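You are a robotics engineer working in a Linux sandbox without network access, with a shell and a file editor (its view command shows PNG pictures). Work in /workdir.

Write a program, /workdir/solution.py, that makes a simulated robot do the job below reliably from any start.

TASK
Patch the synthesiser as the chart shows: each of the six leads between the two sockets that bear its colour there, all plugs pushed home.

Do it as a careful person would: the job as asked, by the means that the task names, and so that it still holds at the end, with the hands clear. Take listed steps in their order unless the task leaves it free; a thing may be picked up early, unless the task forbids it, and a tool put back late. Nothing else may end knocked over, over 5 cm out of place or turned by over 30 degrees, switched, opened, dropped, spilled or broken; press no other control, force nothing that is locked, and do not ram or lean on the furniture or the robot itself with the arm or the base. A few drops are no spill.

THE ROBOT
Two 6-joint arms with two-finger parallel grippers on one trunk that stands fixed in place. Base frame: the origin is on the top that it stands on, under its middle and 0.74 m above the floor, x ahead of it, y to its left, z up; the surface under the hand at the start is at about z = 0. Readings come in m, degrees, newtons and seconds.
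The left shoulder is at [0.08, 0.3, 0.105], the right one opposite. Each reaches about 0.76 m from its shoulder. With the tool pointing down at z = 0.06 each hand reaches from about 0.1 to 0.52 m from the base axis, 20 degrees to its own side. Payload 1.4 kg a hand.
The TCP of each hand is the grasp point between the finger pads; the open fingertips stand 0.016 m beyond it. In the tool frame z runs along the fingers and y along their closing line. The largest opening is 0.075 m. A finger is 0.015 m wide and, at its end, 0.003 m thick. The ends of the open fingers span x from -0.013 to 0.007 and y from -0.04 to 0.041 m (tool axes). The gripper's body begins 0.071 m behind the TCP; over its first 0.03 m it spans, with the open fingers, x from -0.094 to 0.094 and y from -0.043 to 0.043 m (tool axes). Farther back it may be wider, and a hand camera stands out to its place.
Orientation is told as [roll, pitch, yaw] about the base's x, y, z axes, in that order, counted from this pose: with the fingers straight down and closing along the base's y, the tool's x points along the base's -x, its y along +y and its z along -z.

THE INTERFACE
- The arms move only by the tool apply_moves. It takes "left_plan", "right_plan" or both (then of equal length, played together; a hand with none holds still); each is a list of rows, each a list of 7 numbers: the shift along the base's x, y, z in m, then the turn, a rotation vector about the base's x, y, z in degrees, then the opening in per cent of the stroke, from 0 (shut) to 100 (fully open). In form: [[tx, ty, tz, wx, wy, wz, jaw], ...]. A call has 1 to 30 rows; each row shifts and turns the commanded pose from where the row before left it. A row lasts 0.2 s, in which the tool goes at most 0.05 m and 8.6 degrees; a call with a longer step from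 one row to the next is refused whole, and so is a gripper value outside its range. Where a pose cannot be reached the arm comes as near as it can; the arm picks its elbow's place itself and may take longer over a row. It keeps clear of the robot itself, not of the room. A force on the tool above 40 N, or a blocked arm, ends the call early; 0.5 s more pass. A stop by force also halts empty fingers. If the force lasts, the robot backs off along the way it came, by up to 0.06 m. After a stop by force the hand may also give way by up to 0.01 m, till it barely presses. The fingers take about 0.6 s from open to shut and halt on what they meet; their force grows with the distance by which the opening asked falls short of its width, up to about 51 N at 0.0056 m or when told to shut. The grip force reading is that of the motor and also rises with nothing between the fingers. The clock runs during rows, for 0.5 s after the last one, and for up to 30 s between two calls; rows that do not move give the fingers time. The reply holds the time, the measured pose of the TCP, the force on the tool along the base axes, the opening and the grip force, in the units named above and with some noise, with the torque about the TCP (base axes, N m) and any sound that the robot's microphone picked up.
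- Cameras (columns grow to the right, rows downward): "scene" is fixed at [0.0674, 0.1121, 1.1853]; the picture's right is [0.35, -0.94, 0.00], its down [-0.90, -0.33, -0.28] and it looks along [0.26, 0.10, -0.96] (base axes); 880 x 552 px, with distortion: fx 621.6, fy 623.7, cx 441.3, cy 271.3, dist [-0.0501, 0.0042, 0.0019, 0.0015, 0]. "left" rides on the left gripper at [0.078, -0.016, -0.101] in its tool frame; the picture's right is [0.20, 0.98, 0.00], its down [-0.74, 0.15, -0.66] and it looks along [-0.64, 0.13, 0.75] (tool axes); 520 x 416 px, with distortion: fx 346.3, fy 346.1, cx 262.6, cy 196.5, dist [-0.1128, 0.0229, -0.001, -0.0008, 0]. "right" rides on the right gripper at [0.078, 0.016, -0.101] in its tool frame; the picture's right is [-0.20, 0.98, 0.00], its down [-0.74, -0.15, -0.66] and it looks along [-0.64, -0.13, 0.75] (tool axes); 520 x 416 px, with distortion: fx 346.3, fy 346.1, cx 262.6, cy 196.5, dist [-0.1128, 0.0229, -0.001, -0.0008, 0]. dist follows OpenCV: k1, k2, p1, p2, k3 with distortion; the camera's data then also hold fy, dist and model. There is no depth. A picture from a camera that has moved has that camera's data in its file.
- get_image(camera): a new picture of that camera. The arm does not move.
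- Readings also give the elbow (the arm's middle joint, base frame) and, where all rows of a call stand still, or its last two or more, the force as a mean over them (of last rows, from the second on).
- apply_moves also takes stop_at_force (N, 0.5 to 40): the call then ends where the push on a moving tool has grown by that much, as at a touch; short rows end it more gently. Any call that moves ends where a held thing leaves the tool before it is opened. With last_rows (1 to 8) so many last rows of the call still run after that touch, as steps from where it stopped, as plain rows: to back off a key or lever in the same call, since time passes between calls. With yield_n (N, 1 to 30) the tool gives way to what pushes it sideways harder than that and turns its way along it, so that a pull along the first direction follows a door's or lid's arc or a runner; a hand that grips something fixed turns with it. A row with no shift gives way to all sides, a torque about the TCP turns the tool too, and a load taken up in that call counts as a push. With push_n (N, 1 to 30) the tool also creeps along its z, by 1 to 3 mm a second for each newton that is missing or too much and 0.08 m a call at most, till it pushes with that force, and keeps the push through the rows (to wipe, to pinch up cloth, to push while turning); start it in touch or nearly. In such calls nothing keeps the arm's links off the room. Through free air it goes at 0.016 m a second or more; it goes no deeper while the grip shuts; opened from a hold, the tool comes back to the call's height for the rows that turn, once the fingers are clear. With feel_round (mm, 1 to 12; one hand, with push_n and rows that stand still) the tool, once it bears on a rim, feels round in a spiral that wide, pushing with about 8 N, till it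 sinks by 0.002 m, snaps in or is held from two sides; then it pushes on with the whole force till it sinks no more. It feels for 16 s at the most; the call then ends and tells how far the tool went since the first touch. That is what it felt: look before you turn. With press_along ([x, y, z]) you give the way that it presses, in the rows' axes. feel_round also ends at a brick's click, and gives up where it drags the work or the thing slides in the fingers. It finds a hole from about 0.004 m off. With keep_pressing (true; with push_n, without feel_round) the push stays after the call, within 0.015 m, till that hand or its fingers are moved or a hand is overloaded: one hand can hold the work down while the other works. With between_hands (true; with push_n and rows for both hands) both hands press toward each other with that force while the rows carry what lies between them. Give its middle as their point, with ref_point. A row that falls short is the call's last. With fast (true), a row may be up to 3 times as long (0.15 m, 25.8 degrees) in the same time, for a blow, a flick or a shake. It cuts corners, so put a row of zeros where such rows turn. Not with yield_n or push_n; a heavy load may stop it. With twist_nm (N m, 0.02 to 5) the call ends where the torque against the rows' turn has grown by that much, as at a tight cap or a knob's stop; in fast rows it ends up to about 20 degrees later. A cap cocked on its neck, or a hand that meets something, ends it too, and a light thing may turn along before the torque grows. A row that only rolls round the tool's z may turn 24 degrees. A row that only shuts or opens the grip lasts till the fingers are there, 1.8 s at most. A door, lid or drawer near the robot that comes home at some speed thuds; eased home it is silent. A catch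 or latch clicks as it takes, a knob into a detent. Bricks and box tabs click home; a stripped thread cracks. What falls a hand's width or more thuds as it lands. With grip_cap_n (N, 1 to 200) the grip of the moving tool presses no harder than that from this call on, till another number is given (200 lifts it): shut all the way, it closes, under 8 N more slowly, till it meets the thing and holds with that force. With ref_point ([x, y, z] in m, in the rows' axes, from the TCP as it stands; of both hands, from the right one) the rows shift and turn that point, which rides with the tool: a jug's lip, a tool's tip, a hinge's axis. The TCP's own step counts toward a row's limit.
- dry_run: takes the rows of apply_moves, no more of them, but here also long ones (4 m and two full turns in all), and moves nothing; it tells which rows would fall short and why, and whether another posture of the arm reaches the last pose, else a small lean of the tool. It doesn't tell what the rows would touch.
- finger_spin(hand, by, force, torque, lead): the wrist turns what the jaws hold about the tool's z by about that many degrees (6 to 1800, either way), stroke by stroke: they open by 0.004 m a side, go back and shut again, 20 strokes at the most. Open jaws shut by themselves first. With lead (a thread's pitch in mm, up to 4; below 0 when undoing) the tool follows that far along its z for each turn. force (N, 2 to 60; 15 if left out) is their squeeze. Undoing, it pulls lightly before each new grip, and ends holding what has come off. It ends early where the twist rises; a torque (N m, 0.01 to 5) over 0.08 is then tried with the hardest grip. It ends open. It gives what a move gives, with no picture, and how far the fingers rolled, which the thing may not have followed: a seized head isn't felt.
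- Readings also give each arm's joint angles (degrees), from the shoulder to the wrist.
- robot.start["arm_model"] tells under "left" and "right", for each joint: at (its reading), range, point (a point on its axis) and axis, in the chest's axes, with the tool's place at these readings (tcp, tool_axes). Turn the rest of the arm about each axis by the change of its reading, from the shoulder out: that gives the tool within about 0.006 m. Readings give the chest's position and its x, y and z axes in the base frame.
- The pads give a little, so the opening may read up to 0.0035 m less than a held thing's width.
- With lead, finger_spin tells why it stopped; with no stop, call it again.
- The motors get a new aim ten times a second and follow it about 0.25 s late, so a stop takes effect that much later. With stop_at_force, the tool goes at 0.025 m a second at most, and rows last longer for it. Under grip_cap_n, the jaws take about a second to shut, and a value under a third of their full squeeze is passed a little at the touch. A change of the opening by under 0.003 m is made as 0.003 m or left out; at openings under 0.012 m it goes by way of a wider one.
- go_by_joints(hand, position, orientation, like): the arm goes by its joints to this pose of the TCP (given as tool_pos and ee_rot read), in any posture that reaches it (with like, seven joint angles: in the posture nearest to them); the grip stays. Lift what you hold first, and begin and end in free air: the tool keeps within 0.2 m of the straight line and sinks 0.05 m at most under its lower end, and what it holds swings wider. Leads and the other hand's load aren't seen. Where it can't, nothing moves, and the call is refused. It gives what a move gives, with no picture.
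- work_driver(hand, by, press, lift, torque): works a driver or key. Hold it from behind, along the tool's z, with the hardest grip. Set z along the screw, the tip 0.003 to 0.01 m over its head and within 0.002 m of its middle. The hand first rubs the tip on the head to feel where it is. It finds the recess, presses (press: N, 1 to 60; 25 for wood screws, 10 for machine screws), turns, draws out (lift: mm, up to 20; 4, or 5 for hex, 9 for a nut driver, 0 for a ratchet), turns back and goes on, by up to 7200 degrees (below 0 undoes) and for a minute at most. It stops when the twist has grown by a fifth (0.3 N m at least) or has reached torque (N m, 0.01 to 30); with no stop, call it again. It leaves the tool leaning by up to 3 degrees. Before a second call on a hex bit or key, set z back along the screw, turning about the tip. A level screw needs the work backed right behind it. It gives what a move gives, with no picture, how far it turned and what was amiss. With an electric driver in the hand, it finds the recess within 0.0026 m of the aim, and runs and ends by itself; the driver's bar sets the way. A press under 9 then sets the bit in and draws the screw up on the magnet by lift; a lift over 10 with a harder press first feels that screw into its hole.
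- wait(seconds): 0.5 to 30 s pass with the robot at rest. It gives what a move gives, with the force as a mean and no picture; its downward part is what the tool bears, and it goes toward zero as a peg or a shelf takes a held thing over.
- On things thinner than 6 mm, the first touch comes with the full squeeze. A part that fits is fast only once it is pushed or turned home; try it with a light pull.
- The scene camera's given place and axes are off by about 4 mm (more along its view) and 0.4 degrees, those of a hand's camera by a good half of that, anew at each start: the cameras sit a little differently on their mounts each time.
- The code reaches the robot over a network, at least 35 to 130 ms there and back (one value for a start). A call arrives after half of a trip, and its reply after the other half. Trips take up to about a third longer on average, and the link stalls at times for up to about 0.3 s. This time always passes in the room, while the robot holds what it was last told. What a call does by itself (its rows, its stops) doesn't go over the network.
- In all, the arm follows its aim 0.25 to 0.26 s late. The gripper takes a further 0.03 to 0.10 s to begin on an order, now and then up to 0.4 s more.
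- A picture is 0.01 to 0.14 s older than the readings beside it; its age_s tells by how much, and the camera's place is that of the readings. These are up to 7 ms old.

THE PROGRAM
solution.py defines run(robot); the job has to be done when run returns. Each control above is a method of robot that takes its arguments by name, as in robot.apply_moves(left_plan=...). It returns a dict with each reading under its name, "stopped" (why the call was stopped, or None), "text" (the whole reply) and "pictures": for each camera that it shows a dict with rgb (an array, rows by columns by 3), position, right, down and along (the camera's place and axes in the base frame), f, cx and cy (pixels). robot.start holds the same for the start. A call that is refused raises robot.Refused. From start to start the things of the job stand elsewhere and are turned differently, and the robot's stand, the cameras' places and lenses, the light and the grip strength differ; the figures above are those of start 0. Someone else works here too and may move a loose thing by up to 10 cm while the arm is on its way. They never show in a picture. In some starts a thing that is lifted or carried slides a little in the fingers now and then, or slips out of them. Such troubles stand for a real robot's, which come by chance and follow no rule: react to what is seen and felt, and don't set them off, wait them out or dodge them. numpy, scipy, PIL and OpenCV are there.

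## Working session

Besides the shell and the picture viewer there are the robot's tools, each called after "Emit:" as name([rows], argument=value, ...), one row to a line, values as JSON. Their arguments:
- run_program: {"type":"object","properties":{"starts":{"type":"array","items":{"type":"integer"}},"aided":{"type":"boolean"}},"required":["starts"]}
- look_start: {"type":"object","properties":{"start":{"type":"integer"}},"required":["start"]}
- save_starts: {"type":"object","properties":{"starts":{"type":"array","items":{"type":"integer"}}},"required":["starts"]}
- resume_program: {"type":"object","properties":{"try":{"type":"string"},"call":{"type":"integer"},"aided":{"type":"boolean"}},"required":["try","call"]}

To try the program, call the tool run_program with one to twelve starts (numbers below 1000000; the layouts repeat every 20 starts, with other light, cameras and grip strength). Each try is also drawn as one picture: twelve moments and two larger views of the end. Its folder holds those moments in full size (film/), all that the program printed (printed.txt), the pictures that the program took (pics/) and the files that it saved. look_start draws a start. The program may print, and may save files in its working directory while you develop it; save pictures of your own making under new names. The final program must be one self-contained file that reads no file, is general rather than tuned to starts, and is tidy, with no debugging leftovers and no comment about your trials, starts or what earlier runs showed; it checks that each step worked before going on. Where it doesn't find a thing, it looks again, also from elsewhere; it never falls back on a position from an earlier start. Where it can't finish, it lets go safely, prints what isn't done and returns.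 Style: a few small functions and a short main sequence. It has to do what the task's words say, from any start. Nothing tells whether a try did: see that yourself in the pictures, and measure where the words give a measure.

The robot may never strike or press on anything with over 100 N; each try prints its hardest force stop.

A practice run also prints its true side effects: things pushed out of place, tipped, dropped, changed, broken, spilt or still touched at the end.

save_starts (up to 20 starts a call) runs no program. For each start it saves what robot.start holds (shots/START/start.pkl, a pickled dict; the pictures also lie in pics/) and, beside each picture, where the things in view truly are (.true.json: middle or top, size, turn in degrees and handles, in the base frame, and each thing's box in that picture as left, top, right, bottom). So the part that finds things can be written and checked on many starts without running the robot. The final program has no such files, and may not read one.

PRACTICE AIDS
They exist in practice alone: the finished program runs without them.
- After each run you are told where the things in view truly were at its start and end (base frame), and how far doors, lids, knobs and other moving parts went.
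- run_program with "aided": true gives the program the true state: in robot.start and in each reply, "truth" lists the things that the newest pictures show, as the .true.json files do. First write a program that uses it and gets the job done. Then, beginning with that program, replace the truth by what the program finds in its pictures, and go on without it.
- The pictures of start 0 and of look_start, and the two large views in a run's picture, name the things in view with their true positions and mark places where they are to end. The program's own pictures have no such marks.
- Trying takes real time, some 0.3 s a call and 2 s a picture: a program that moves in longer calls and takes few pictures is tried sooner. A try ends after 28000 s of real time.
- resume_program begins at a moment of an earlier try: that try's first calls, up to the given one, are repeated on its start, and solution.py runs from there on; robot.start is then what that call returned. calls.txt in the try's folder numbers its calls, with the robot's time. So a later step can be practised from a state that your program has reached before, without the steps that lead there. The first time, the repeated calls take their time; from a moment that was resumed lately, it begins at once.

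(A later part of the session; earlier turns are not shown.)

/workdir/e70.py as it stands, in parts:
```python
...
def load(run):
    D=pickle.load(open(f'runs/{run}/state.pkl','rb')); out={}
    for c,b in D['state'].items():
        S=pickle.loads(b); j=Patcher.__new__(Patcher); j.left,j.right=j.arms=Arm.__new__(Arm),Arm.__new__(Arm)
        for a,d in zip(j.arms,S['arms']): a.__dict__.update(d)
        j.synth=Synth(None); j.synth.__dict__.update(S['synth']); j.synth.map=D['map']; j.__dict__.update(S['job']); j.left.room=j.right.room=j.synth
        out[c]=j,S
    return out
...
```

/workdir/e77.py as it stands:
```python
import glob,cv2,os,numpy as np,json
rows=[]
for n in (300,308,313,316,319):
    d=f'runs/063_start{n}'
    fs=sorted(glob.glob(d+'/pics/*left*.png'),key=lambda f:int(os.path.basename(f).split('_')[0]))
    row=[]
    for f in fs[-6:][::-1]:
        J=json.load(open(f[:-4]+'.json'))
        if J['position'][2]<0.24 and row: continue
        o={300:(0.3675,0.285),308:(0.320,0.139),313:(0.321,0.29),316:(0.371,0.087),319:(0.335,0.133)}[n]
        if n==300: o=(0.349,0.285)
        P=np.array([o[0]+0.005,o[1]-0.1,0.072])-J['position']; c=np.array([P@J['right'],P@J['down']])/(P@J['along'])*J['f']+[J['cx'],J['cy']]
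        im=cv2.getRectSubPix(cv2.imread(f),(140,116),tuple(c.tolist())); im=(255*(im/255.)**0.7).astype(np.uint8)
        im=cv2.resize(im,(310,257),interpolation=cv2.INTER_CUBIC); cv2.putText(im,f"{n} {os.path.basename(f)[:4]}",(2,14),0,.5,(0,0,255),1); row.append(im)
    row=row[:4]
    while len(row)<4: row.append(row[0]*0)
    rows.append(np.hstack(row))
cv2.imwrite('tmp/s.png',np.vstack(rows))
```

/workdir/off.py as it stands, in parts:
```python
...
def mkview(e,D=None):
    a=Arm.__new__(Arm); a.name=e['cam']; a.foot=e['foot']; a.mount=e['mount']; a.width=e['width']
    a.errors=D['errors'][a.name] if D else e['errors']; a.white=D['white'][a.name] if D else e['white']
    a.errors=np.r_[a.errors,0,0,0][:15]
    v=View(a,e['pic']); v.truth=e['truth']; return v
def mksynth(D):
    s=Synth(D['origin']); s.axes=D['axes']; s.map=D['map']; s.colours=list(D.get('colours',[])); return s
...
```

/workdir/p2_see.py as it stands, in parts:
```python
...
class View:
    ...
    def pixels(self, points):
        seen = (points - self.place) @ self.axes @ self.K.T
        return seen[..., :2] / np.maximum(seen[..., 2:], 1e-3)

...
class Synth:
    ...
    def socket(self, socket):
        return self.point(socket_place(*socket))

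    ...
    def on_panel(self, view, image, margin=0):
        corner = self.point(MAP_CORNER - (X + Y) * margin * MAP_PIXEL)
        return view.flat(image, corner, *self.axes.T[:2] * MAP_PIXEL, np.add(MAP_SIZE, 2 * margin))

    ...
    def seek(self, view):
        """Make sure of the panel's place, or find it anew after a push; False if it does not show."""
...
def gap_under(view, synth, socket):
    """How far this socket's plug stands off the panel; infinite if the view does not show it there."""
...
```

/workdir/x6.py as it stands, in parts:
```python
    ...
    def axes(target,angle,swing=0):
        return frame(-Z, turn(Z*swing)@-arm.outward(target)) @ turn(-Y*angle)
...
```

View /workdir/tmp/s.png

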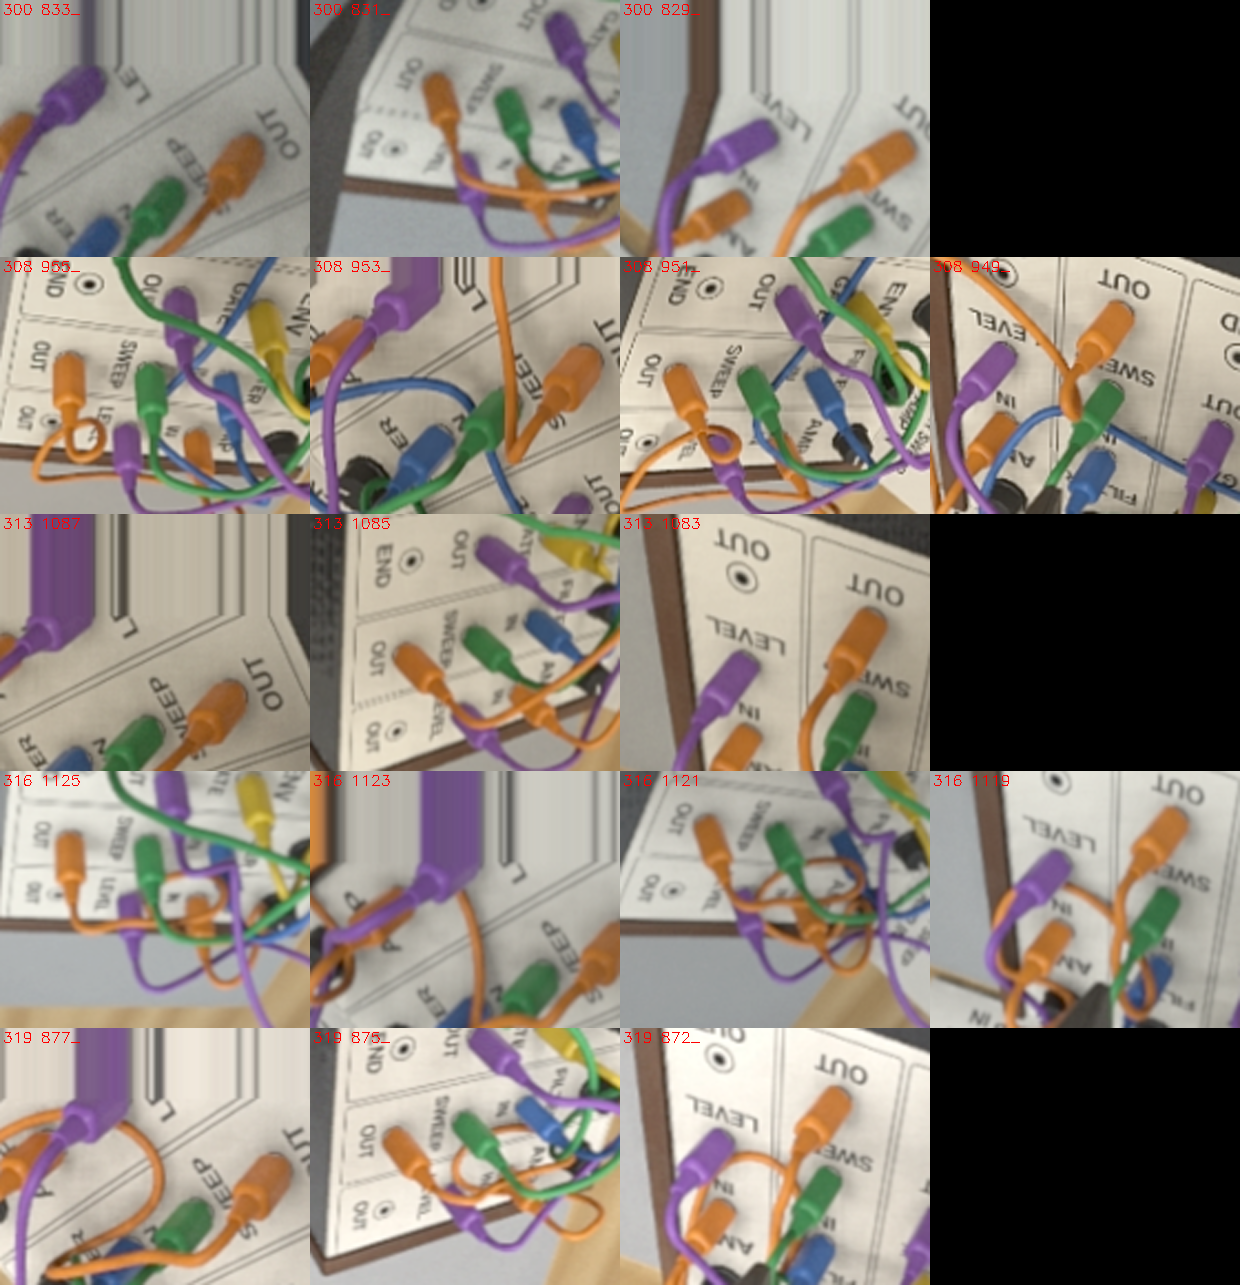

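Emit:
run_program(starts=[322,324,327,330,332,334,337,338], aided=false)

```text
start 322: the program ran to its end; ended at 1932 s after 952 calls; force stops 0; side effects: none; picture: runs/064_start322/film.png
truly, at the start (base frame, m): red lead middle [0.479, -0.105, 0.004]; red plug middle [0.369, -0.1, 0.006], turned 94.0 degrees; red plug middle [0.377, -0.128, 0.006], turned 93.0 degrees; yellow lead middle [0.343, 0.596, 0.012]; yellow plug middle [0.235, 0.612, 0.015], turned 91.0 degrees; yellow plug middle [0.236, 0.577, 0.015], turned 91.0 degrees; blue lead middle [0.498, -0.151, 0.004]; blue plug middle [0.395, -0.162, 0.006], turned 111.0 degrees; blue plug middle [0.396, -0.198, 0.006], turned 106.0 degrees; green lead middle [0.344, 0.527, 0.012]; green plug middle [0.237, 0.542, 0.015], turned 91.0 degrees; green plug middle [0.238, 0.507, 0.015], turned 91.0 degrees; purple lead middle [0.525, -0.236, 0.003]; purple plug middle [0.424, -0.274, 0.006], turned 120.0 degrees; purple plug middle [0.441, -0.304, 0.006], turned 120.0 degrees; orange lead middle [0.354, 0.067, 0.012]
truly, at the end (base frame, m): red lead middle [0.456, 0.397, 0.116]; red plug middle [0.393, 0.356, 0.072], turned 9.0 degrees; red plug middle [0.392, 0.402, 0.072], turned -167.0 degrees; yellow lead middle [0.345, 0.337, 0.087]; yellow plug middle [0.356, 0.402, 0.072], turned 114.0 degrees; yellow plug middle [0.395, 0.265, 0.072], turned -92.0 degrees; blue lead middle [0.419, 0.304, 0.094]; blue plug middle [0.396, 0.219, 0.072], turned -9.0 degrees; blue plug middle [0.357, 0.356, 0.072], turned -177.0 degrees; green lead middle [0.396, 0.275, 0.106]; green plug middle [0.36, 0.218, 0.072], turned -12.0 degrees; green plug middle [0.322, 0.309,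 0.072], turned 89.0 degrees; purple lead middle [0.419, 0.23, 0.116]; purple plug middle [0.359, 0.264, 0.072], turned -7.0 degrees; purple plug middle [0.36, 0.172, 0.072], turned 157.0 degrees; orange lead middle [0.399, 0.234, 0.114]
Lead between sockets (1, 1) and (4, 0): the plug does not lie as it seemed to.
Lead between sockets (1, 1) and (4, 0): the left hand did not get hold of the plug.

start 324: the program ran to its end; ended at 1769 s after 867 calls; force stops 0; side effects: none; picture: runs/064_start324/film.png
truly, at the start (base frame, m): red lead middle [0.48, -0.266, 0.003]; red plug middle [0.373, -0.249, 0.006], turned 90.0 degrees; red plug middle [0.373, -0.284, 0.006], turned 90.0 degrees; yellow lead middle [0.296, 0.446, 0.012]; yellow plug middle [0.189, 0.462, 0.015], turned 91.0 degrees; yellow plug middle [0.189, 0.427, 0.015], turned 91.0 degrees; blue lead middle [0.526, -0.317, 0.003]; blue plug middle [0.418, -0.315, 0.006], turned 98.0 degrees; blue plug middle [0.423, -0.35, 0.006], turned 98.0 degrees; green lead middle [0.297, 0.376, 0.012]; green plug middle [0.19, 0.392, 0.015], turned 91.0 degrees; green plug middle [0.19, 0.357, 0.015], turned 91.0 degrees; purple lead middle [0.422, -0.478, 0.003]; purple plug middle [0.337, -0.411, 0.006], turned 61.0 degrees; purple plug middle [0.32, -0.441, 0.006], turned 61.0 degrees; orange lead middle [0.302, -0.084, 0.012]
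truly, at the end (base frame, m): red lead middle [0.396, 0.246, 0.1]; red plug middle [0.344, 0.204, 0.072], turned -107.0 degrees; red plug middle [0.343, 0.25, 0.072], turned 168.0 degrees; yellow lead middle [0.347, 0.166, 0.094]; yellow plug middle [0.307, 0.249, 0.072], turned 69.0 degrees; yellow plug middle [0.345, 0.112, 0.072], turned -121.0 degrees; blue lead middle [0.378, 0.149, 0.106]; blue plug middle [0.345, 0.066, 0.072], turned 138.0 degrees; blue plug middle [0.308, 0.203, 0.072], turned 154.0 degrees; green lead middle [0.3, 0.112, 0.099]; green plug middle [0.272, 0.157, 0.072], turned 54.0 degrees; green plug middle [0.309, 0.065, 0.072], turned 64.0 degrees; purple lead middle [0.296, 0.048, 0.082]; purple plug middle [0.31, 0.019, 0.072], turned 145.0 degrees; purple plug middle [0.309, 0.111, 0.072], turned -22.0 degrees; orange lead middle [0.343, 0.04, 0.151]
Lead between sockets (2, 2) and (4, 1): neither hand can get at the plug.

start 327: the program ran to its end; ended at 1548 s after 807 calls; force stops 0; side effects: none; picture: runs/064_start327/film.png
truly, at the start (base frame, m): red lead middle [0.498, -0.306, 0.003]; red plug middle [0.391, -0.286, 0.006], turned 89.0 degrees; red plug middle [0.39, -0.321, 0.006], turned 89.0 degrees; yellow lead middle [0.337, 0.403, 0.012]; yellow plug middle [0.229, 0.418, 0.015], turned 91.0 degrees; yellow plug middle [0.23, 0.383, 0.015], turned 91.0 degrees; blue lead middle [0.629, -0.351, 0.003]; blue plug middle [0.521, -0.363, 0.006], turned 106.0 degrees; blue plug middle [0.531, -0.397, 0.006], turned 106.0 degrees; green lead middle [0.338, 0.333, 0.012]; green plug middle [0.23, 0.348, 0.015], turned 91.0 degrees; green plug middle [0.231, 0.313, 0.015], turned 91.0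 degrees; purple lead middle [0.549, -0.429, 0.003]; purple plug middle [0.447, -0.465, 0.006], turned 119.0 degrees; purple plug middle [0.463, -0.495, 0.006], turned 118.0 degrees; orange lead middle [0.346, -0.127, 0.012]
truly, at the end (base frame, m): red lead middle [0.451, 0.182, 0.093]; red plug middle [0.385, 0.161, 0.072], turned -9.0 degrees; red plug middle [0.384, 0.207, 0.072], turned 159.0 degrees; yellow lead middle [0.422, 0.152, 0.099]; yellow plug middle [0.348, 0.207, 0.072], turned 67.0 degrees; yellow plug middle [0.387, 0.069, 0.072], turned 151.0 degrees; blue lead middle [0.416, 0.106, 0.101]; blue plug middle [0.349, 0.161, 0.072], turned 56.0 degrees; blue plug middle [0.387, 0.024, 0.072], turned 130.0 degrees; green lead middle [0.387, 0.077, 0.106]; green plug middle [0.314, 0.114, 0.072], turned 49.0 degrees; green plug middle [0.351, 0.023, 0.072], turned -118.0 degrees; purple lead middle [0.415, 0.026, 0.107]; purple plug middle [0.352, -0.023, 0.072], turned 147.0 degrees; purple plug middle [0.351, 0.069, 0.072], turned -152.0 degrees; orange lead middle [0.384, -0.039, 0.084]

start 330: the program ran to its end; ended at 1467 s after 754 calls; force stops 0; side effects: none; picture: runs/064_start330/film.png
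truly, at the start (base frame, m): red lead middle [0.558, -0.152, 0.003]; red plug middle [0.449, -0.148, 0.006], turned 97.0 degrees; red plug middle [0.454, -0.183, 0.006], turned 97.0 degrees; yellow lead middle [0.325, 0.549, 0.012]; yellow plug middle [0.218, 0.563, 0.015], turned 92.0 degrees; yellow plug middle [0.219, 0.528, 0.015], turned 92.0 degrees; blue lead middle [0.487, -0.213, 0.003]; blue plug middle [0.38, -0.188, 0.006], turned 92.0 degrees; blue plug middle [0.381, -0.223, 0.006], turned 92.0 degrees; green lead middle [0.328, 0.479, 0.012]; green plug middle [0.22, 0.493, 0.015], turned 92.0 degrees; green plug middle [0.221, 0.458, 0.015], turned 92.0 degrees; purple lead middle [0.495, -0.307, 0.003]; purple plug middle [0.387, -0.315, 0.006], turned 104.0 degrees; purple plug middle [0.395, -0.349, 0.006], turned 104.0 degrees; orange lead middle [0.343, 0.019, 0.012]
truly, at the end (base frame, m): red lead middle [0.438, 0.333, 0.08]; red plug middle [0.376, 0.355, 0.072], turned -173.0 degrees; red plug middle [0.378, 0.309, 0.072], turned 179.0 degrees; yellow lead middle [0.42, 0.294, 0.098]; yellow plug middle [0.34, 0.354, 0.072], turned 96.0 degrees; yellow plug middle [0.381, 0.217, 0.072], turned -9.0 degrees; blue lead middle [0.411, 0.261, 0.106]; blue plug middle [0.382, 0.172, 0.072], turned 166.0 degrees; blue plug middle [0.342, 0.308, 0.072], turned 147.0 degrees; green lead middle [0.386, 0.212, 0.114]; green plug middle [0.346, 0.17, 0.072], turned 71.0 degrees; green plug middle [0.307, 0.261, 0.072], turned 77.0 degrees; purple lead middle [0.408, 0.178, 0.111]; purple plug middle [0.348, 0.124, 0.072], turned 163.0 degrees; purple plug middle [0.345, 0.216, 0.073], turned 163.0 degrees; orange lead middle [0.383, 0.113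, 0.085]
truly, parts that move: patch volume knob turns from 0 (shut) to 270 (open) degrees: 215 at the start, 215 to 215 on the way, 215 at the end; patch tempo knob turns from 0 (shut) to 270 (open) degrees: 60 at the start, 60 to 60 on the way, 60 at the end; patch tone knob turns from 0 (shut) to 270 (open) degrees: 184 at the start, 184 to 184 on the way, 184 at the end; patch decay knob turns from 0 (shut) to 270 (open) degrees: 153 at the start, 153 to 153 on the way, 153 at the end; patch tune knob turns from 0 (shut) to 270 (open) degrees: 91 at the start, 91 to 91 on the way, 91 at the end

start 332: the program ran to its end; ended at 1700 s after 861 calls; force stops 0; side effects: none; picture: runs/064_start332/film.png
truly, at the start (base frame, m): red lead middle [0.5, -0.248, 0.003]; red plug middle [0.392, -0.239, 0.006], turned 94.0 degrees; red plug middle [0.394, -0.274, 0.006], turned 94.0 degrees; yellow lead middle [0.309, 0.446, 0.012]; blue lead middle [0.54, -0.328, 0.003]; blue plug middle [0.431, -0.306, 0.006], turned 88.0 degrees; blue plug middle [0.435, -0.345, 0.007], turned 87.0 degrees; green lead middle [0.309, 0.376, 0.012]; green plug middle [0.201, 0.393, 0.015], turned 90.0 degrees; green plug middle [0.202, 0.358, 0.015], turned 90.0 degrees; purple lead middle [0.431, -0.343, 0.003]; purple plug middle [0.322, -0.348, 0.006], turned 101.0 degrees; purple plug middle [0.33, -0.383, 0.006], turned 101.0 degrees; orange lead middle [0.309, -0.084, 0.012]; orange plug middle [0.202, -0.067, 0.015], turned 90.0 degrees; orange plug middle [0.202, -0.102, 0.015], turned 90.0 degrees
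truly, at the end (base frame, m): red lead middle [0.419, 0.224, 0.087]; red plug middle [0.354, 0.25, 0.072], turned 165.0 degrees; red plug middle [0.354, 0.204, 0.072], turned 114.0 degrees; yellow lead middle [0.382, 0.181, 0.096]; yellow plug middle [0.318, 0.25, 0.072], turned 76.0 degrees; yellow plug middle [0.355, 0.112, 0.072], turned 148.0 degrees; blue lead middle [0.385, 0.15, 0.098]; blue plug middle [0.318, 0.204, 0.072], turned 62.0 degrees; blue plug middle [0.354, 0.067, 0.072], turned 134.0 degrees; green lead middle [0.368, 0.117, 0.1]; green plug middle [0.282, 0.158, 0.072], turned 54.0 degrees; green plug middle [0.318, 0.066, 0.072], turned -123.0 degrees; purple lead middle [0.383, 0.069, 0.109]; purple plug middle [0.318, 0.112, 0.072], turned 69.0 degrees; purple plug middle [0.318, 0.02, 0.072], turned 147.0 degrees; orange lead middle [0.358, 0.056, 0.104]

start 334: the program ran to its end; ended at 1484 s after 759 calls; force stops 0; side effects: none; picture: runs/064_start334/film.png
truly, at the start (base frame, m): red lead middle [0.489, -0.21, 0.003]; red plug middle [0.382, -0.192, 0.006], turned 90.0 degrees; red plug middle [0.382, -0.227, 0.006], turned 90.0 degrees; yellow lead middle [0.323, 0.496, 0.012]; yellow plug middle [0.215, 0.513, 0.015], turned 91.0 degrees; yellow plug middle [0.216, 0.478, 0.015], turned 91.0 degrees; blue lead middle [0.514, -0.277, 0.003]; blue plug middle [0.407, -0.259, 0.006], turned 89.0 degrees; blue plug middle [0.407, -0.294, 0.006], turned 89.0 degrees; green lead middle [0.324, 0.426, 0.012]; green plug middle [0.216, 0.443, 0.015], turned 91.0 degrees; green plug middle [0.217, 0.408, 0.015], turned 91.0 degrees; purple lead middle [0.526, -0.358, 0.003]; purple plug middle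 [0.418, -0.351, 0.006], turned 96.0 degrees; purple plug middle [0.422, -0.386, 0.006], turned 96.0 degrees; orange lead middle [0.329, -0.034, 0.012]
truly, at the end (base frame, m): red lead middle [0.429, 0.284, 0.077]; red plug middle [0.369, 0.301, 0.072], turned 177.0 degrees; red plug middle [0.369, 0.255, 0.072], turned 171.0 degrees; yellow lead middle [0.392, 0.228, 0.095]; yellow plug middle [0.333, 0.301, 0.072], turned 86.0 degrees; yellow plug middle [0.371, 0.164, 0.072], turned -115.0 degrees; blue lead middle [0.399, 0.202, 0.1]; blue plug middle [0.333, 0.255, 0.072], turned 75.0 degrees; blue plug middle [0.371, 0.118, 0.072], turned 154.0 degrees; green lead middle [0.377, 0.168, 0.105]; green plug middle [0.298, 0.208, 0.072], turned 65.0 degrees; green plug middle [0.335, 0.117, 0.072], turned -111.0 degrees; purple lead middle [0.337, 0.114, 0.095]; purple plug middle [0.334, 0.163, 0.072], turned 152.0 degrees; purple plug middle [0.336, 0.071, 0.072], turned 153.0 degrees; orange lead middle [0.373, 0.135, 0.122]

start 337: the program ran to its end; ended at 1700 s after 838 calls; force stops 1, the hardest at 40 N; side effects: none; picture: runs/064_start337/film.png
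truly, at the start (base frame, m): red lead middle [0.58, -0.238, 0.003]; red plug middle [0.48, -0.195, 0.006], turned 78.0 degrees; red plug middle [0.472, -0.232, 0.006], turned 75.0 degrees; yellow lead middle [0.334, 0.499, 0.012]; yellow plug middle [0.227, 0.514, 0.015], turned 91.0 degrees; yellow plug middle [0.227, 0.479, 0.015], turned 91.0 degrees; blue lead middle [0.61, -0.266, 0.005]; blue plug middle [0.5, -0.267, 0.006], turned 99.0 degrees; blue plug middle [0.51, -0.3, 0.006], turned 97.0 degrees; green lead middle [0.336, 0.429, 0.012]; green plug middle [0.228, 0.444, 0.015], turned 91.0 degrees; green plug middle [0.229, 0.409, 0.015], turned 91.0 degrees; purple lead middle [0.621, -0.323, 0.004]; purple plug middle [0.523, -0.365, 0.006], turned 123.0 degrees; purple plug middle [0.538, -0.397, 0.006], turned 124.0 degrees; orange lead middle [0.346, -0.031, 0.012]
truly, at the end (base frame, m): red lead middle [0.447, 0.285, 0.103]; red plug middle [0.384, 0.258, 0.072], turned -5.0 degrees; red plug middle [0.383, 0.304, 0.072], turned 175.0 degrees; yellow lead middle [0.415, 0.235, 0.102]; yellow plug middle [0.347, 0.303, 0.072], turned 89.0 degrees; yellow plug middle [0.386, 0.166, 0.072], turned 157.0 degrees; blue lead middle [0.364, 0.17, 0.079]; blue plug middle [0.348, 0.257, 0.072], turned 170.0 degrees; blue plug middle [0.387, 0.12, 0.072], turned 143.0 degrees; green lead middle [0.363, 0.131, 0.089]; green plug middle [0.313, 0.21, 0.072], turned 64.0 degrees; green plug middle [0.351, 0.119, 0.072], turned -121.0 degrees; purple lead middle [0.412, 0.12, 0.11]; purple plug middle [0.35, 0.165, 0.072], turned -25.0 degrees; purple plug middle [0.352, 0.073, 0.072], turned 67.0 degrees; orange lead middle [0.391, 0.136, 0.111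]

start 338: the program ran to its end; ended at 1478 s after 737 calls; force stops 0; side effects: none; picture: runs/064_start338/film.png
truly, at the start (base frame, m): red lead middle [0.491, -0.19, 0.003]; red plug middle [0.383, -0.188, 0.006], turned 98.0 degrees; red plug middle [0.388, -0.223, 0.006], turned 98.0 degrees; yellow lead middle [0.339, 0.502, 0.012]; yellow plug middle [0.232, 0.517, 0.015], turned 91.0 degrees; yellow plug middle [0.232, 0.482, 0.015], turned 91.0 degrees; blue lead middle [0.581, -0.237, 0.003]; blue plug middle [0.474, -0.258, 0.006], turned 111.0 degrees; blue plug middle [0.487, -0.291, 0.006], turned 111.0 degrees; green lead middle [0.34, 0.432, 0.012]; green plug middle [0.233, 0.447, 0.015], turned 91.0 degrees; green plug middle [0.233, 0.412, 0.015], turned 91.0 degrees; purple lead middle [0.603, -0.427, 0.003]; purple plug middle [0.515, -0.363, 0.006], turned 63.0 degrees; purple plug middle [0.5, -0.394, 0.006], turned 63.0 degrees; orange lead middle [0.349, -0.028, 0.012]
truly, at the end (base frame, m): red lead middle [0.449, 0.289, 0.078]; red plug middle [0.387, 0.307, 0.072], turned -180.0 degrees; red plug middle [0.388, 0.261, 0.072], turned 172.0 degrees; yellow lead middle [0.42, 0.242, 0.094]; yellow plug middle [0.351, 0.306, 0.072], turned 89.0 degrees; yellow plug middle [0.39, 0.169, 0.072], turned 159.0 degrees; blue lead middle [0.422, 0.209, 0.1]; blue plug middle [0.352, 0.26, 0.072], turned 76.0 degrees; blue plug middle [0.39, 0.123, 0.072], turned 157.0 degrees; green lead middle [0.394, 0.172, 0.105]; green plug middle [0.317, 0.213, 0.072], turned 69.0 degrees; green plug middle [0.354, 0.122, 0.072], turned -120.0 degrees; purple lead middle [0.416, 0.111, 0.12]; purple plug middle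 [0.354, 0.168, 0.072], turned 37.0 degrees; purple plug middle [0.355, 0.076, 0.072], turned 156.0 degrees; orange lead middle [0.397, 0.142, 0.116]
```

```bash
cd /workdir && cmp solution.py old10/final_a.py && echo same && cat e76.py && echo ------- && cat e75.py && ls runs | tail -25
```

```text
same
from off import *
import glob,json,pickle,os
ref={int(d.split('start')[1])%20:d for d in sorted(glob.glob('runs/06[12]*'))}
crops=[]
for d in sorted(glob.glob('runs/063*')):
    D=pickle.load(open(ref[int(d[-3:])%20]+'/log.pkl','rb')); e0=D['log'][-1]
    fs=sorted(glob.glob(d+'/pics/*left*.png'),key=lambda f:int(os.path.basename(f).split('_')[0]))
    gaps={}; best={}
    for f in fs[-6:][::-1]:
        J=json.load(open(f[:-4]+'.json')); rgb=cv2.imread(f)[:,:,::-1].copy()
        pic={k:(np.array(v) if isinstance(v,list) else v) for k,v in J.items()}; pic['rgb']=rgb
        v=mkview({**e0,'pic':pic,'width':0.075,'errors':np.zeros(15)}); s=mksynth(D); s.plugged=e0['plugged']
        g=rgb.reshape(-1,3).astype(float); pan=s.on_panel(v,v.rgb).reshape(-1,3); pan=pan[pan.min(1)>np.percentile(pan.min(1),70)]
        if not len(pan): continue
        w=np.median(pan,0); v.arm.white=w/w.mean()
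        if not s.seek(v): continue
        for so in s.plugged:
            x=gap_under(v,s,so)
            if x<np.inf: gaps.setdefault(so,[]).append(x*1000)
    o=[so for so,c in e0['plugged'].items() if cname(c)=='orange']
    print(d[-3:],'orange',{so:np.round(gaps.get(so,[]),1).tolist() for so in o},'others median',np.median([np.median(g) for so,g in gaps.items() if so not in o]).round(1),flush=True)
-------
import glob,cv2,numpy as np
ims=[]
for d in sorted(glob.glob('runs/063*')):
    f=sorted(glob.glob(d+'/pics/*left*.png'))
    im=cv2.imread(f[-1])[:330]; im=cv2.resize(im,None,fx=.8,fy=.8,interpolation=cv2.INTER_AREA)
    cv2.putText(im,d[-3:]+' '+f[-1].split('/')[-1][:4],(2,14),0,.5,(0,0,255),1); ims.append(im)
cv2.imwrite('tmp/s.png',np.vstack([np.hstack(ims[i:i+3]) for i in range(0,12,3)]))
062_start254
062_start255
062_start256
062_start257
062_start259
063_start300
063_start301
063_start303
063_start305
063_start306
063_start308
063_start309
063_start311
063_start313
063_start315
063_start316
063_start319
064_start322
064_start324
064_start327
064_start330
064_start332
064_start334
064_start337
064_start338
```

```bash
cd /workdir && sed 's/runs\/063\*/runs\/064*/' e76.py > e77.py && timeout 500 python e77.py; ls runs/06[12]* -d
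cat > e78.py <<'E'
import glob,cv2,os,numpy as np
ims=[]
for d in sorted(glob.glob('runs/064*')):
    f=sorted(glob.glob(d+'/pics/*left*.png'),key=lambda f:int(os.path.basename(f).split('_')[0]))
    im=cv2.imread(f[-1])[:340].copy()
    cv2.putText(im,d[-3:]+' '+f[-1].split('/')[-1][:4],(2,14),0,.5,(0,0,255),1); ims.append(im)
ims.append(np.zeros_like(ims[0]))
cv2.imwrite('tmp/s.png',np.vstack([np.hstack(ims[i:i+3]) for i in range(0,9,3)]))
E
python e78.py
```

```text
322 orange {(5, 0): [1.0], (4, 2): [1.0]} others median -0.2
324 orange {(5, 0): [0.5], (4, 2): [0.0, 2.0, 2.0, 1.5, 1.5]} others median 1.8
327 orange {(5, 0): [-1.0, -0.5], (4, 2): [1.0, 1.0, 2.0, 1.5, 2.0, 2.0]} others median 0.6
330 orange {(5, 0): [5.5, -0.5], (4, 2): [0.5, 2.0]} others median 0.8
332 orange {(5, 0): [10.5, 1.0], (4, 2): [1.5, -0.5, 1.0]} others median 0.0
334 orange {(5, 0): [5.5, 3.5, 1.5], (4, 2): [3.0, -0.5, 2.0, 1.5, 1.5, 1.5]} others median 0.9
337 orange {(5, 0): [2.0, 0.0], (4, 2): [0.0, 0.5, 2.0, 2.0, 2.0, 2.0]} others median 1.1
338 orange {(5, 0): [2.5, 0.5], (4, 2): [0.0, 1.0, 1.5, 1.5, 1.5, 1.5]} others median 1.2
runs/061_start208
runs/061_start216
runs/061_start221
runs/061_start223
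runs/061_start224
runs/061_start225
runs/061_start226
runs/061_start231
runs/061_start233
runs/061_start235
runs/061_start237
runs/061_start238
runs/062_start240
runs/062_start242
runs/062_start247
runs/062_start248
runs/062_start249
runs/062_start250
runs/062_start252
runs/062_start254
runs/062_start255
runs/062_start256
runs/062_start257
runs/062_start259
```

View /workdir/tmp/s.png

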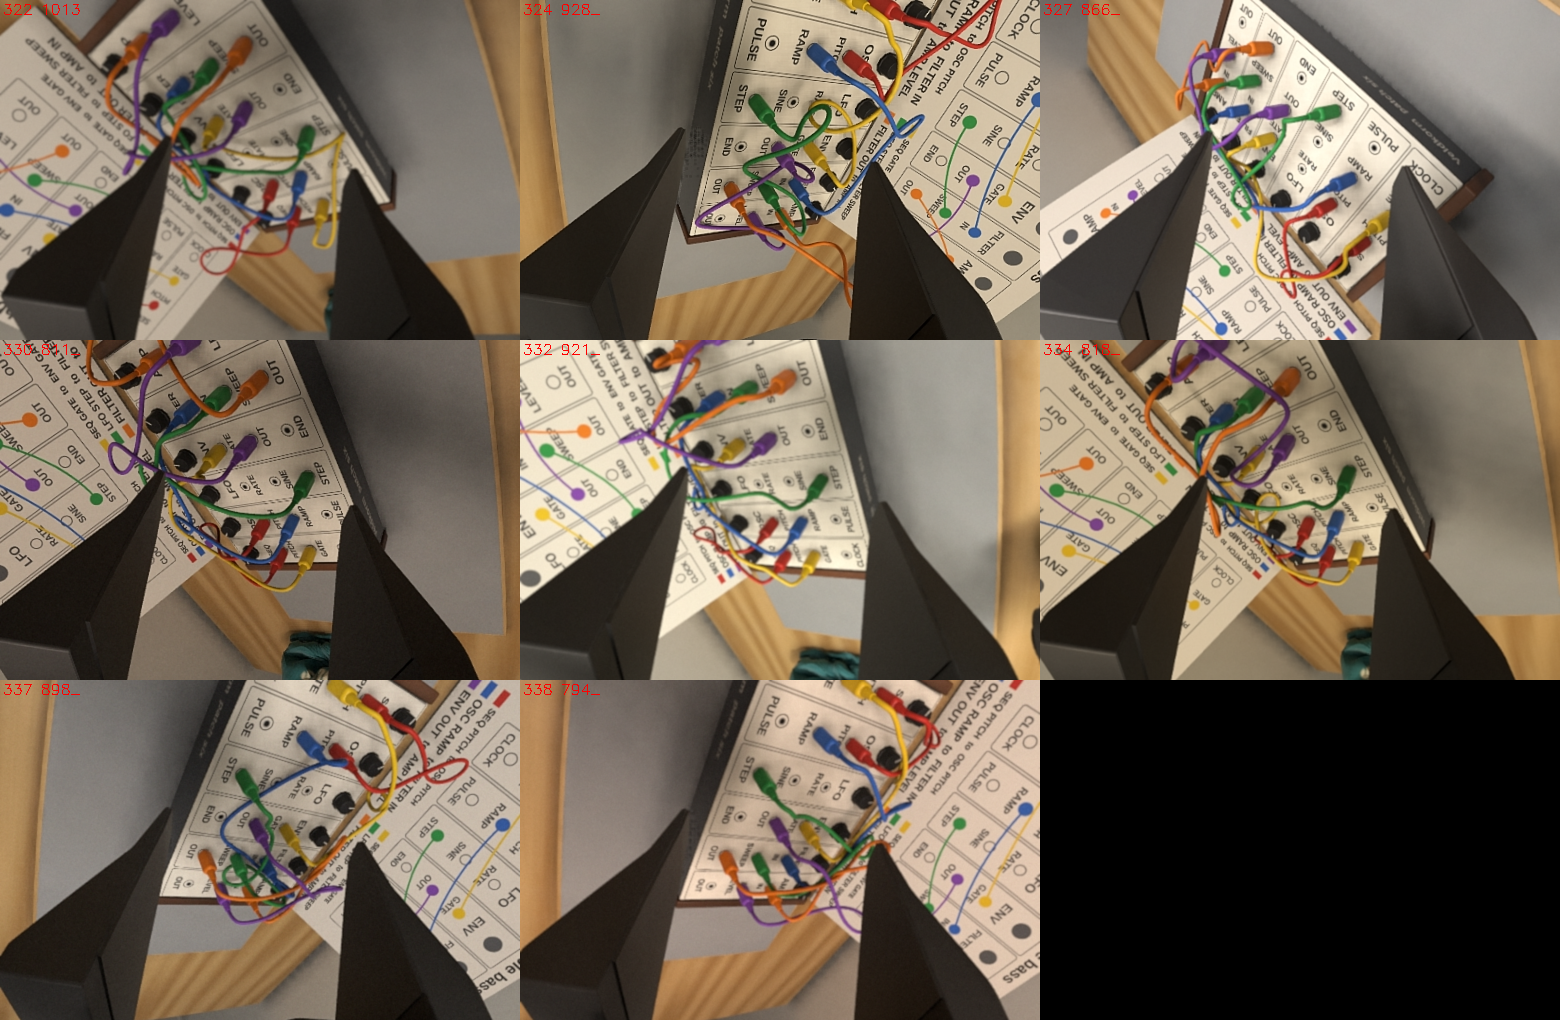

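```bash
cd /workdir && grep -n "def gap_under" -A32 solution.py; cat off.py | head -60; grep -n "def project\|def pixel\|def socket\|def place\|def at" solution.py
```

```text
855:def gap_under(view, synth, socket):
856-    """How far this socket's plug stands off the panel; infinite if the view does not show it there."""
857-    foot, up = synth.socket(socket), synth.axes[:, 2]
858-    patch = Patch(view, synth.plugged[socket], synth.colours, foot + up * BODY_HALF, 0.03)
859-    plugs = [(Plug(foot + up * (BODY_HALF + gap), -up, heading(roll)), gap)
860-             for gap in np.arange(-0.001, 0.012, 0.0005) for roll in (0, 30, 60)]
861-    plug, gap = min(plugs, key=lambda fit: patch.cost(fit[0]))
862-    return gap if patch.match(plug) > 0.5 else np.inf
863-
864-
865-# Grips: the angle from the fingers to the plug, and the pads' place along the plug.
866-BY_PIN = 122, 0.0225
867-UPRIGHT_GRIPS = [(angle, 0.001) for angle in (16, 22, 28, 34)]
868-BODY_GRIPS = [(angle, -0.002) for angle in (30, 45, 60, 70, 80, 90, 100, -30, -45, -55, -65, -75)]
869-PIN_GRIPS = [(angle, 0.022) for angle in (114, 122, 130)]
870-CARRY_GRIPS = [(sign * angle, -0.002) for sign in (1, -1) for angle in range(45, 136, 15)]
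871-PARTING_GRIPS = [(122, 0.024), (105, 0.026), (-100, 0.024), (-115, 0.024), (65, -0.028), (-55, -0.028)]
872-OPEN, HOVER, SWING, TETHER = 0.026, 0.04, 32, 0.22
873-TOUCH, PUSH, PULL, STIFFNESS = 14, 19, -10, 750          # newtons, and the arm's newtons per metre
874-# Ways to work a plug while it is pushed, step by step as (tilt, twist).
875-STRAIGHT = [(0, 0)]
876-ROCKING = [(tilt, 0) for tilt in np.interp(range(30), (1, 3, 8, 15, 24, 29), (0, 5, -7.5, 10, -12.5, 0))]
877-SEATING = [(4, 0), (0, 0), (-4, 0), (0, 0)]
878-TWISTING = [(0, twist) for twist in (15, -15, 30, -30, 30, -30, 0)]          # squeezes out a lead caught under it
879-POSTS = ((0, 0, 0.06, 0.4), (0.06, 0.3, 0.07, 0.17), (0.06, -0.3, 0.07, 0.17))          # x, y, radius, height
880-LAYING_SPOTS = [(-0.13, y) for y in np.arange(-0.24, 0.25, 0.04)] + list(
881-    itertools.product((-0.08, -0.04, 0, 0.04), (-0.29, -0.25, -0.21, 0.21, 0.25, 0.29)))
882-ATTITUDES = Rotation.random(12000, random_state=0).as_matrix()
883-MEETING_SPOTS = np.array(list(itertools.product((0.2, 0.25, 0.3, 0.35), np.arange(-0.1, 0.36, 0.05),
884-                                                (0.17, 0.22, 0.26, 0.3))))
885-
886-
887-def cheapest(plans):
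import time,sys
exec(open('/workdir/p1_arm.py').read()); exec(open('/workdir/p2_see.py').read())
import tools as T
np.set_printoptions(precision=4,suppress=True,linewidth=200)
def mkview(e,D=None):
    a=Arm.__new__(Arm); a.name=e['cam']; a.foot=e['foot']; a.mount=e['mount']; a.width=e['width']
    a.errors=D['errors'][a.name] if D else e['errors']; a.white=D['white'][a.name] if D else e['white']
    a.errors=np.r_[a.errors,0,0,0][:15]
    v=View(a,e['pic']); v.truth=e['truth']; return v
def mksynth(D):
    s=Synth(D['origin']); s.axes=D['axes']; s.map=D['map']; s.colours=list(D.get('colours',[])); return s
def cname(c):
    h=np.angle(c,deg=True)%360
    return min({'red':28,'orange':54,'yellow':79,'green':170,'blue':245,'purple':305}.items(),key=lambda kv:abs(kv[1]-h))[0]
def draw(view,plugs,im=None,f=1):
    im=np.clip(255*(np.clip(view.rgb,0,255)/255)**0.7,0,255).astype(np.uint8) if im is None else im
    if f!=1: im=T.small(im,f)
    for p in plugs:
        for part in p.parts():
            h=cv2.convexHull((((view.pixels(part)+0.5)*f-0.5)*16).astype(np.int32)); cv2.polylines(im,[h],True,(255,255,255),1,cv2.LINE_AA,4)
        cv2.circle(im,tuple(((view.pixels(p.tip)+0.5)*f-0.5).astype(int).tolist()),2,(255,0,255),-1)
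    return im
COL={n:complex(m*np.exp(1j*np.radians(h))) for n,h,m in (('red',32,.47),('orange',56,.43),('yellow',80,.39),('green',165,.32),('blue',-108,.38),('purple',-62,.27))}
353:    def pixels(self, points):
357:    def at_height(self, pixel, z):
397:def socket_place(column, row):
401:def socket_marks(view, around):
476:    def socket(self, socket):
1345:    def places(self, colour):
```

```bash
cd /workdir && cat > e79.py <<'E'
import glob,cv2,os,numpy as np
rows=[]
for s in ('330','332','334'):
    f=sorted(glob.glob(f'runs/064_start{s}/pics/*left*.png'),key=lambda f:int(os.path.basename(f).split('_')[0]))
    ims=[]
    for g in f[-6:]:
        im=cv2.imread(g).copy()
        cv2.putText(im,s+' '+os.path.basename(g)[:4],(2,14),0,.5,(0,0,255),1); ims.append(im)
    cv2.imwrite(f'tmp/o{s}.png',np.vstack([np.hstack(ims[:3]),np.hstack(ims[3:])]))
E
python e79.py
```

```text
(no output)
```

View /workdir/tmp/o332.png

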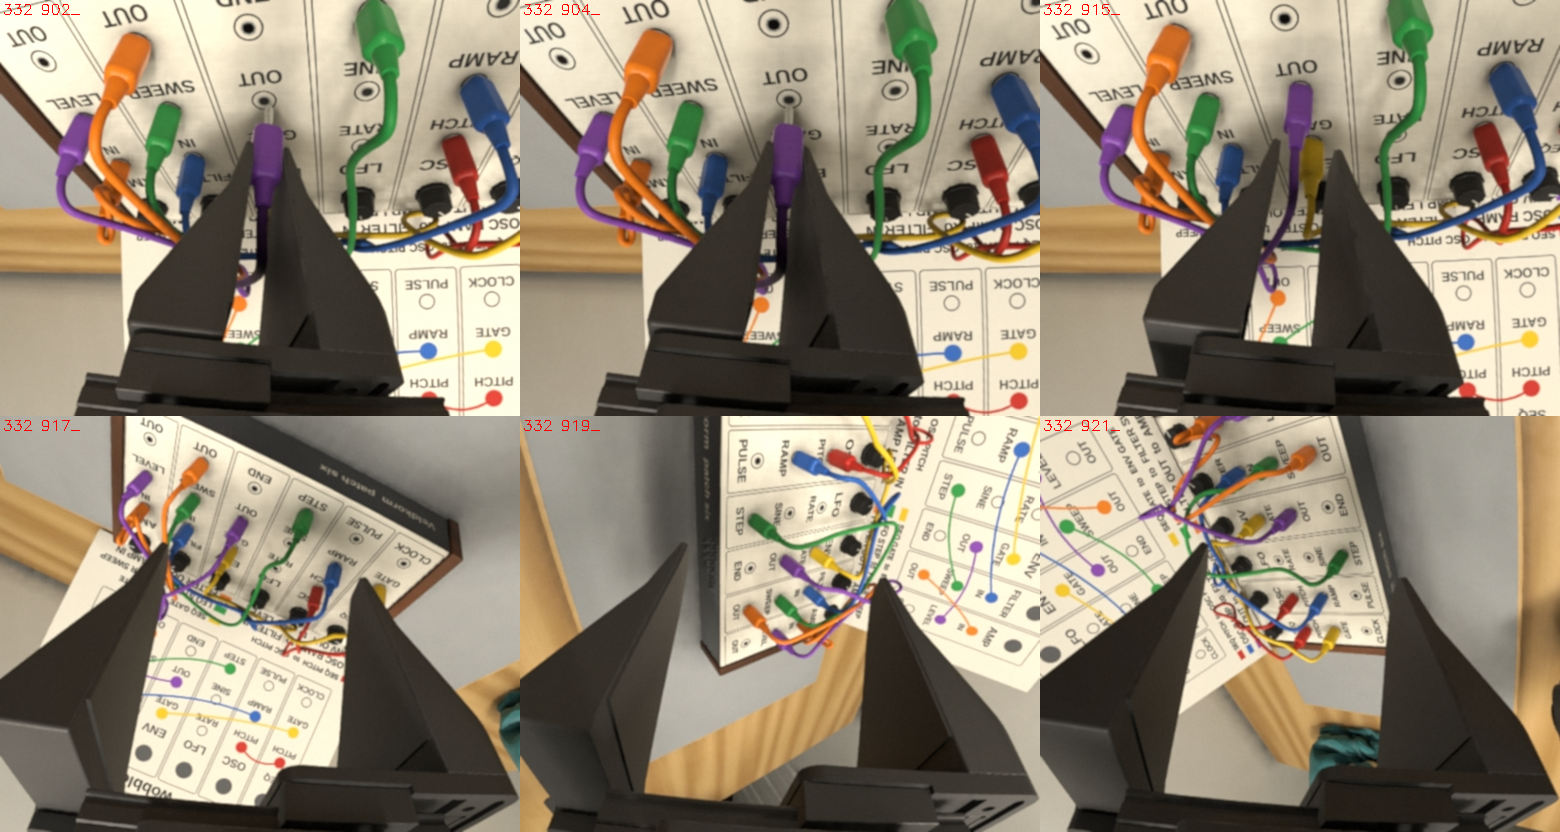

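```bash
cd /workdir && cat > e80.py <<'E'
from off import *
import glob,json,pickle,os
ref={int(d.split('start')[1])%20:d for d in sorted(glob.glob('runs/06[12]*'))}
rows=[]
for n in ('330','332','334'):
    d=f'runs/064_start{n}'
    D=pickle.load(open(ref[int(n)%20]+'/log.pkl','rb')); e0=D['log'][-1]
    fs=sorted(glob.glob(d+'/pics/*left*.png'),key=lambda f:int(os.path.basename(f).split('_')[0]))
    ims=[]
    for f in fs[-6:]:
        J=json.load(open(f[:-4]+'.json')); rgb=cv2.imread(f)[:,:,::-1].copy()
        pic={k:(np.array(v) if isinstance(v,list) else v) for k,v in J.items()}; pic['rgb']=rgb
        v=mkview({**e0,'pic':pic,'width':0.075,'errors':np.zeros(15)}); s=mksynth(D); s.plugged=e0['plugged']
        pan=s.on_panel(v,v.rgb).reshape(-1,3); pan=pan[pan.min(1)>np.percentile(pan.min(1),70)]
        w=np.median(pan,0); v.arm.white=w/w.mean()
        ok=s.seek(v)
        g=gap_under(v,s,(5,0))*1000 if ok else np.nan
        foot=s.socket((5,0)); c=v.pixels(np.array([foot+s.axes[:,2]*0.008]))[0]; p=v.pixels(np.array([foot]))[0]
        k=3.6; M=np.array([[k,0,130-k*c[0]],[0,k,130-k*c[1]]])
        im=cv2.warpAffine(rgb[:,:,::-1].copy(),M,(260,260),flags=cv2.INTER_CUBIC)
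        cv2.circle(im,tuple((M@np.r_[p,1]).astype(int).tolist()),2,(255,255,0),-1)
        cv2.putText(im,f'{n} {os.path.basename(f)[:4]} {g:.1f}',(2,14),0,.5,(255,0,0),1); ims.append(im)
    rows.append(np.hstack(ims))
cv2.imwrite('tmp/s.png',np.vstack(rows))
E
timeout 500 python e80.py
```

```text
(no output)
```

View /workdir/tmp/s.png

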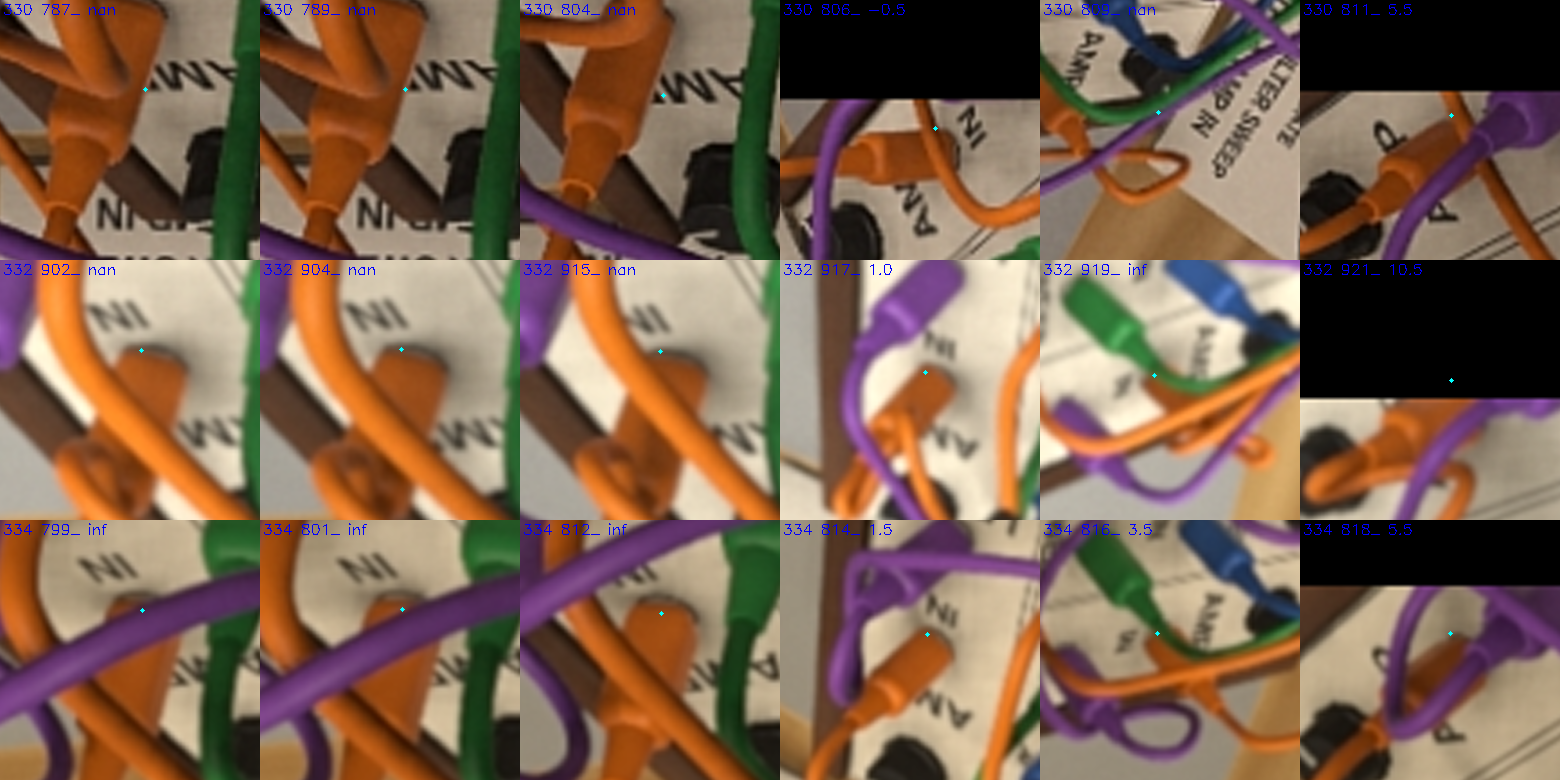

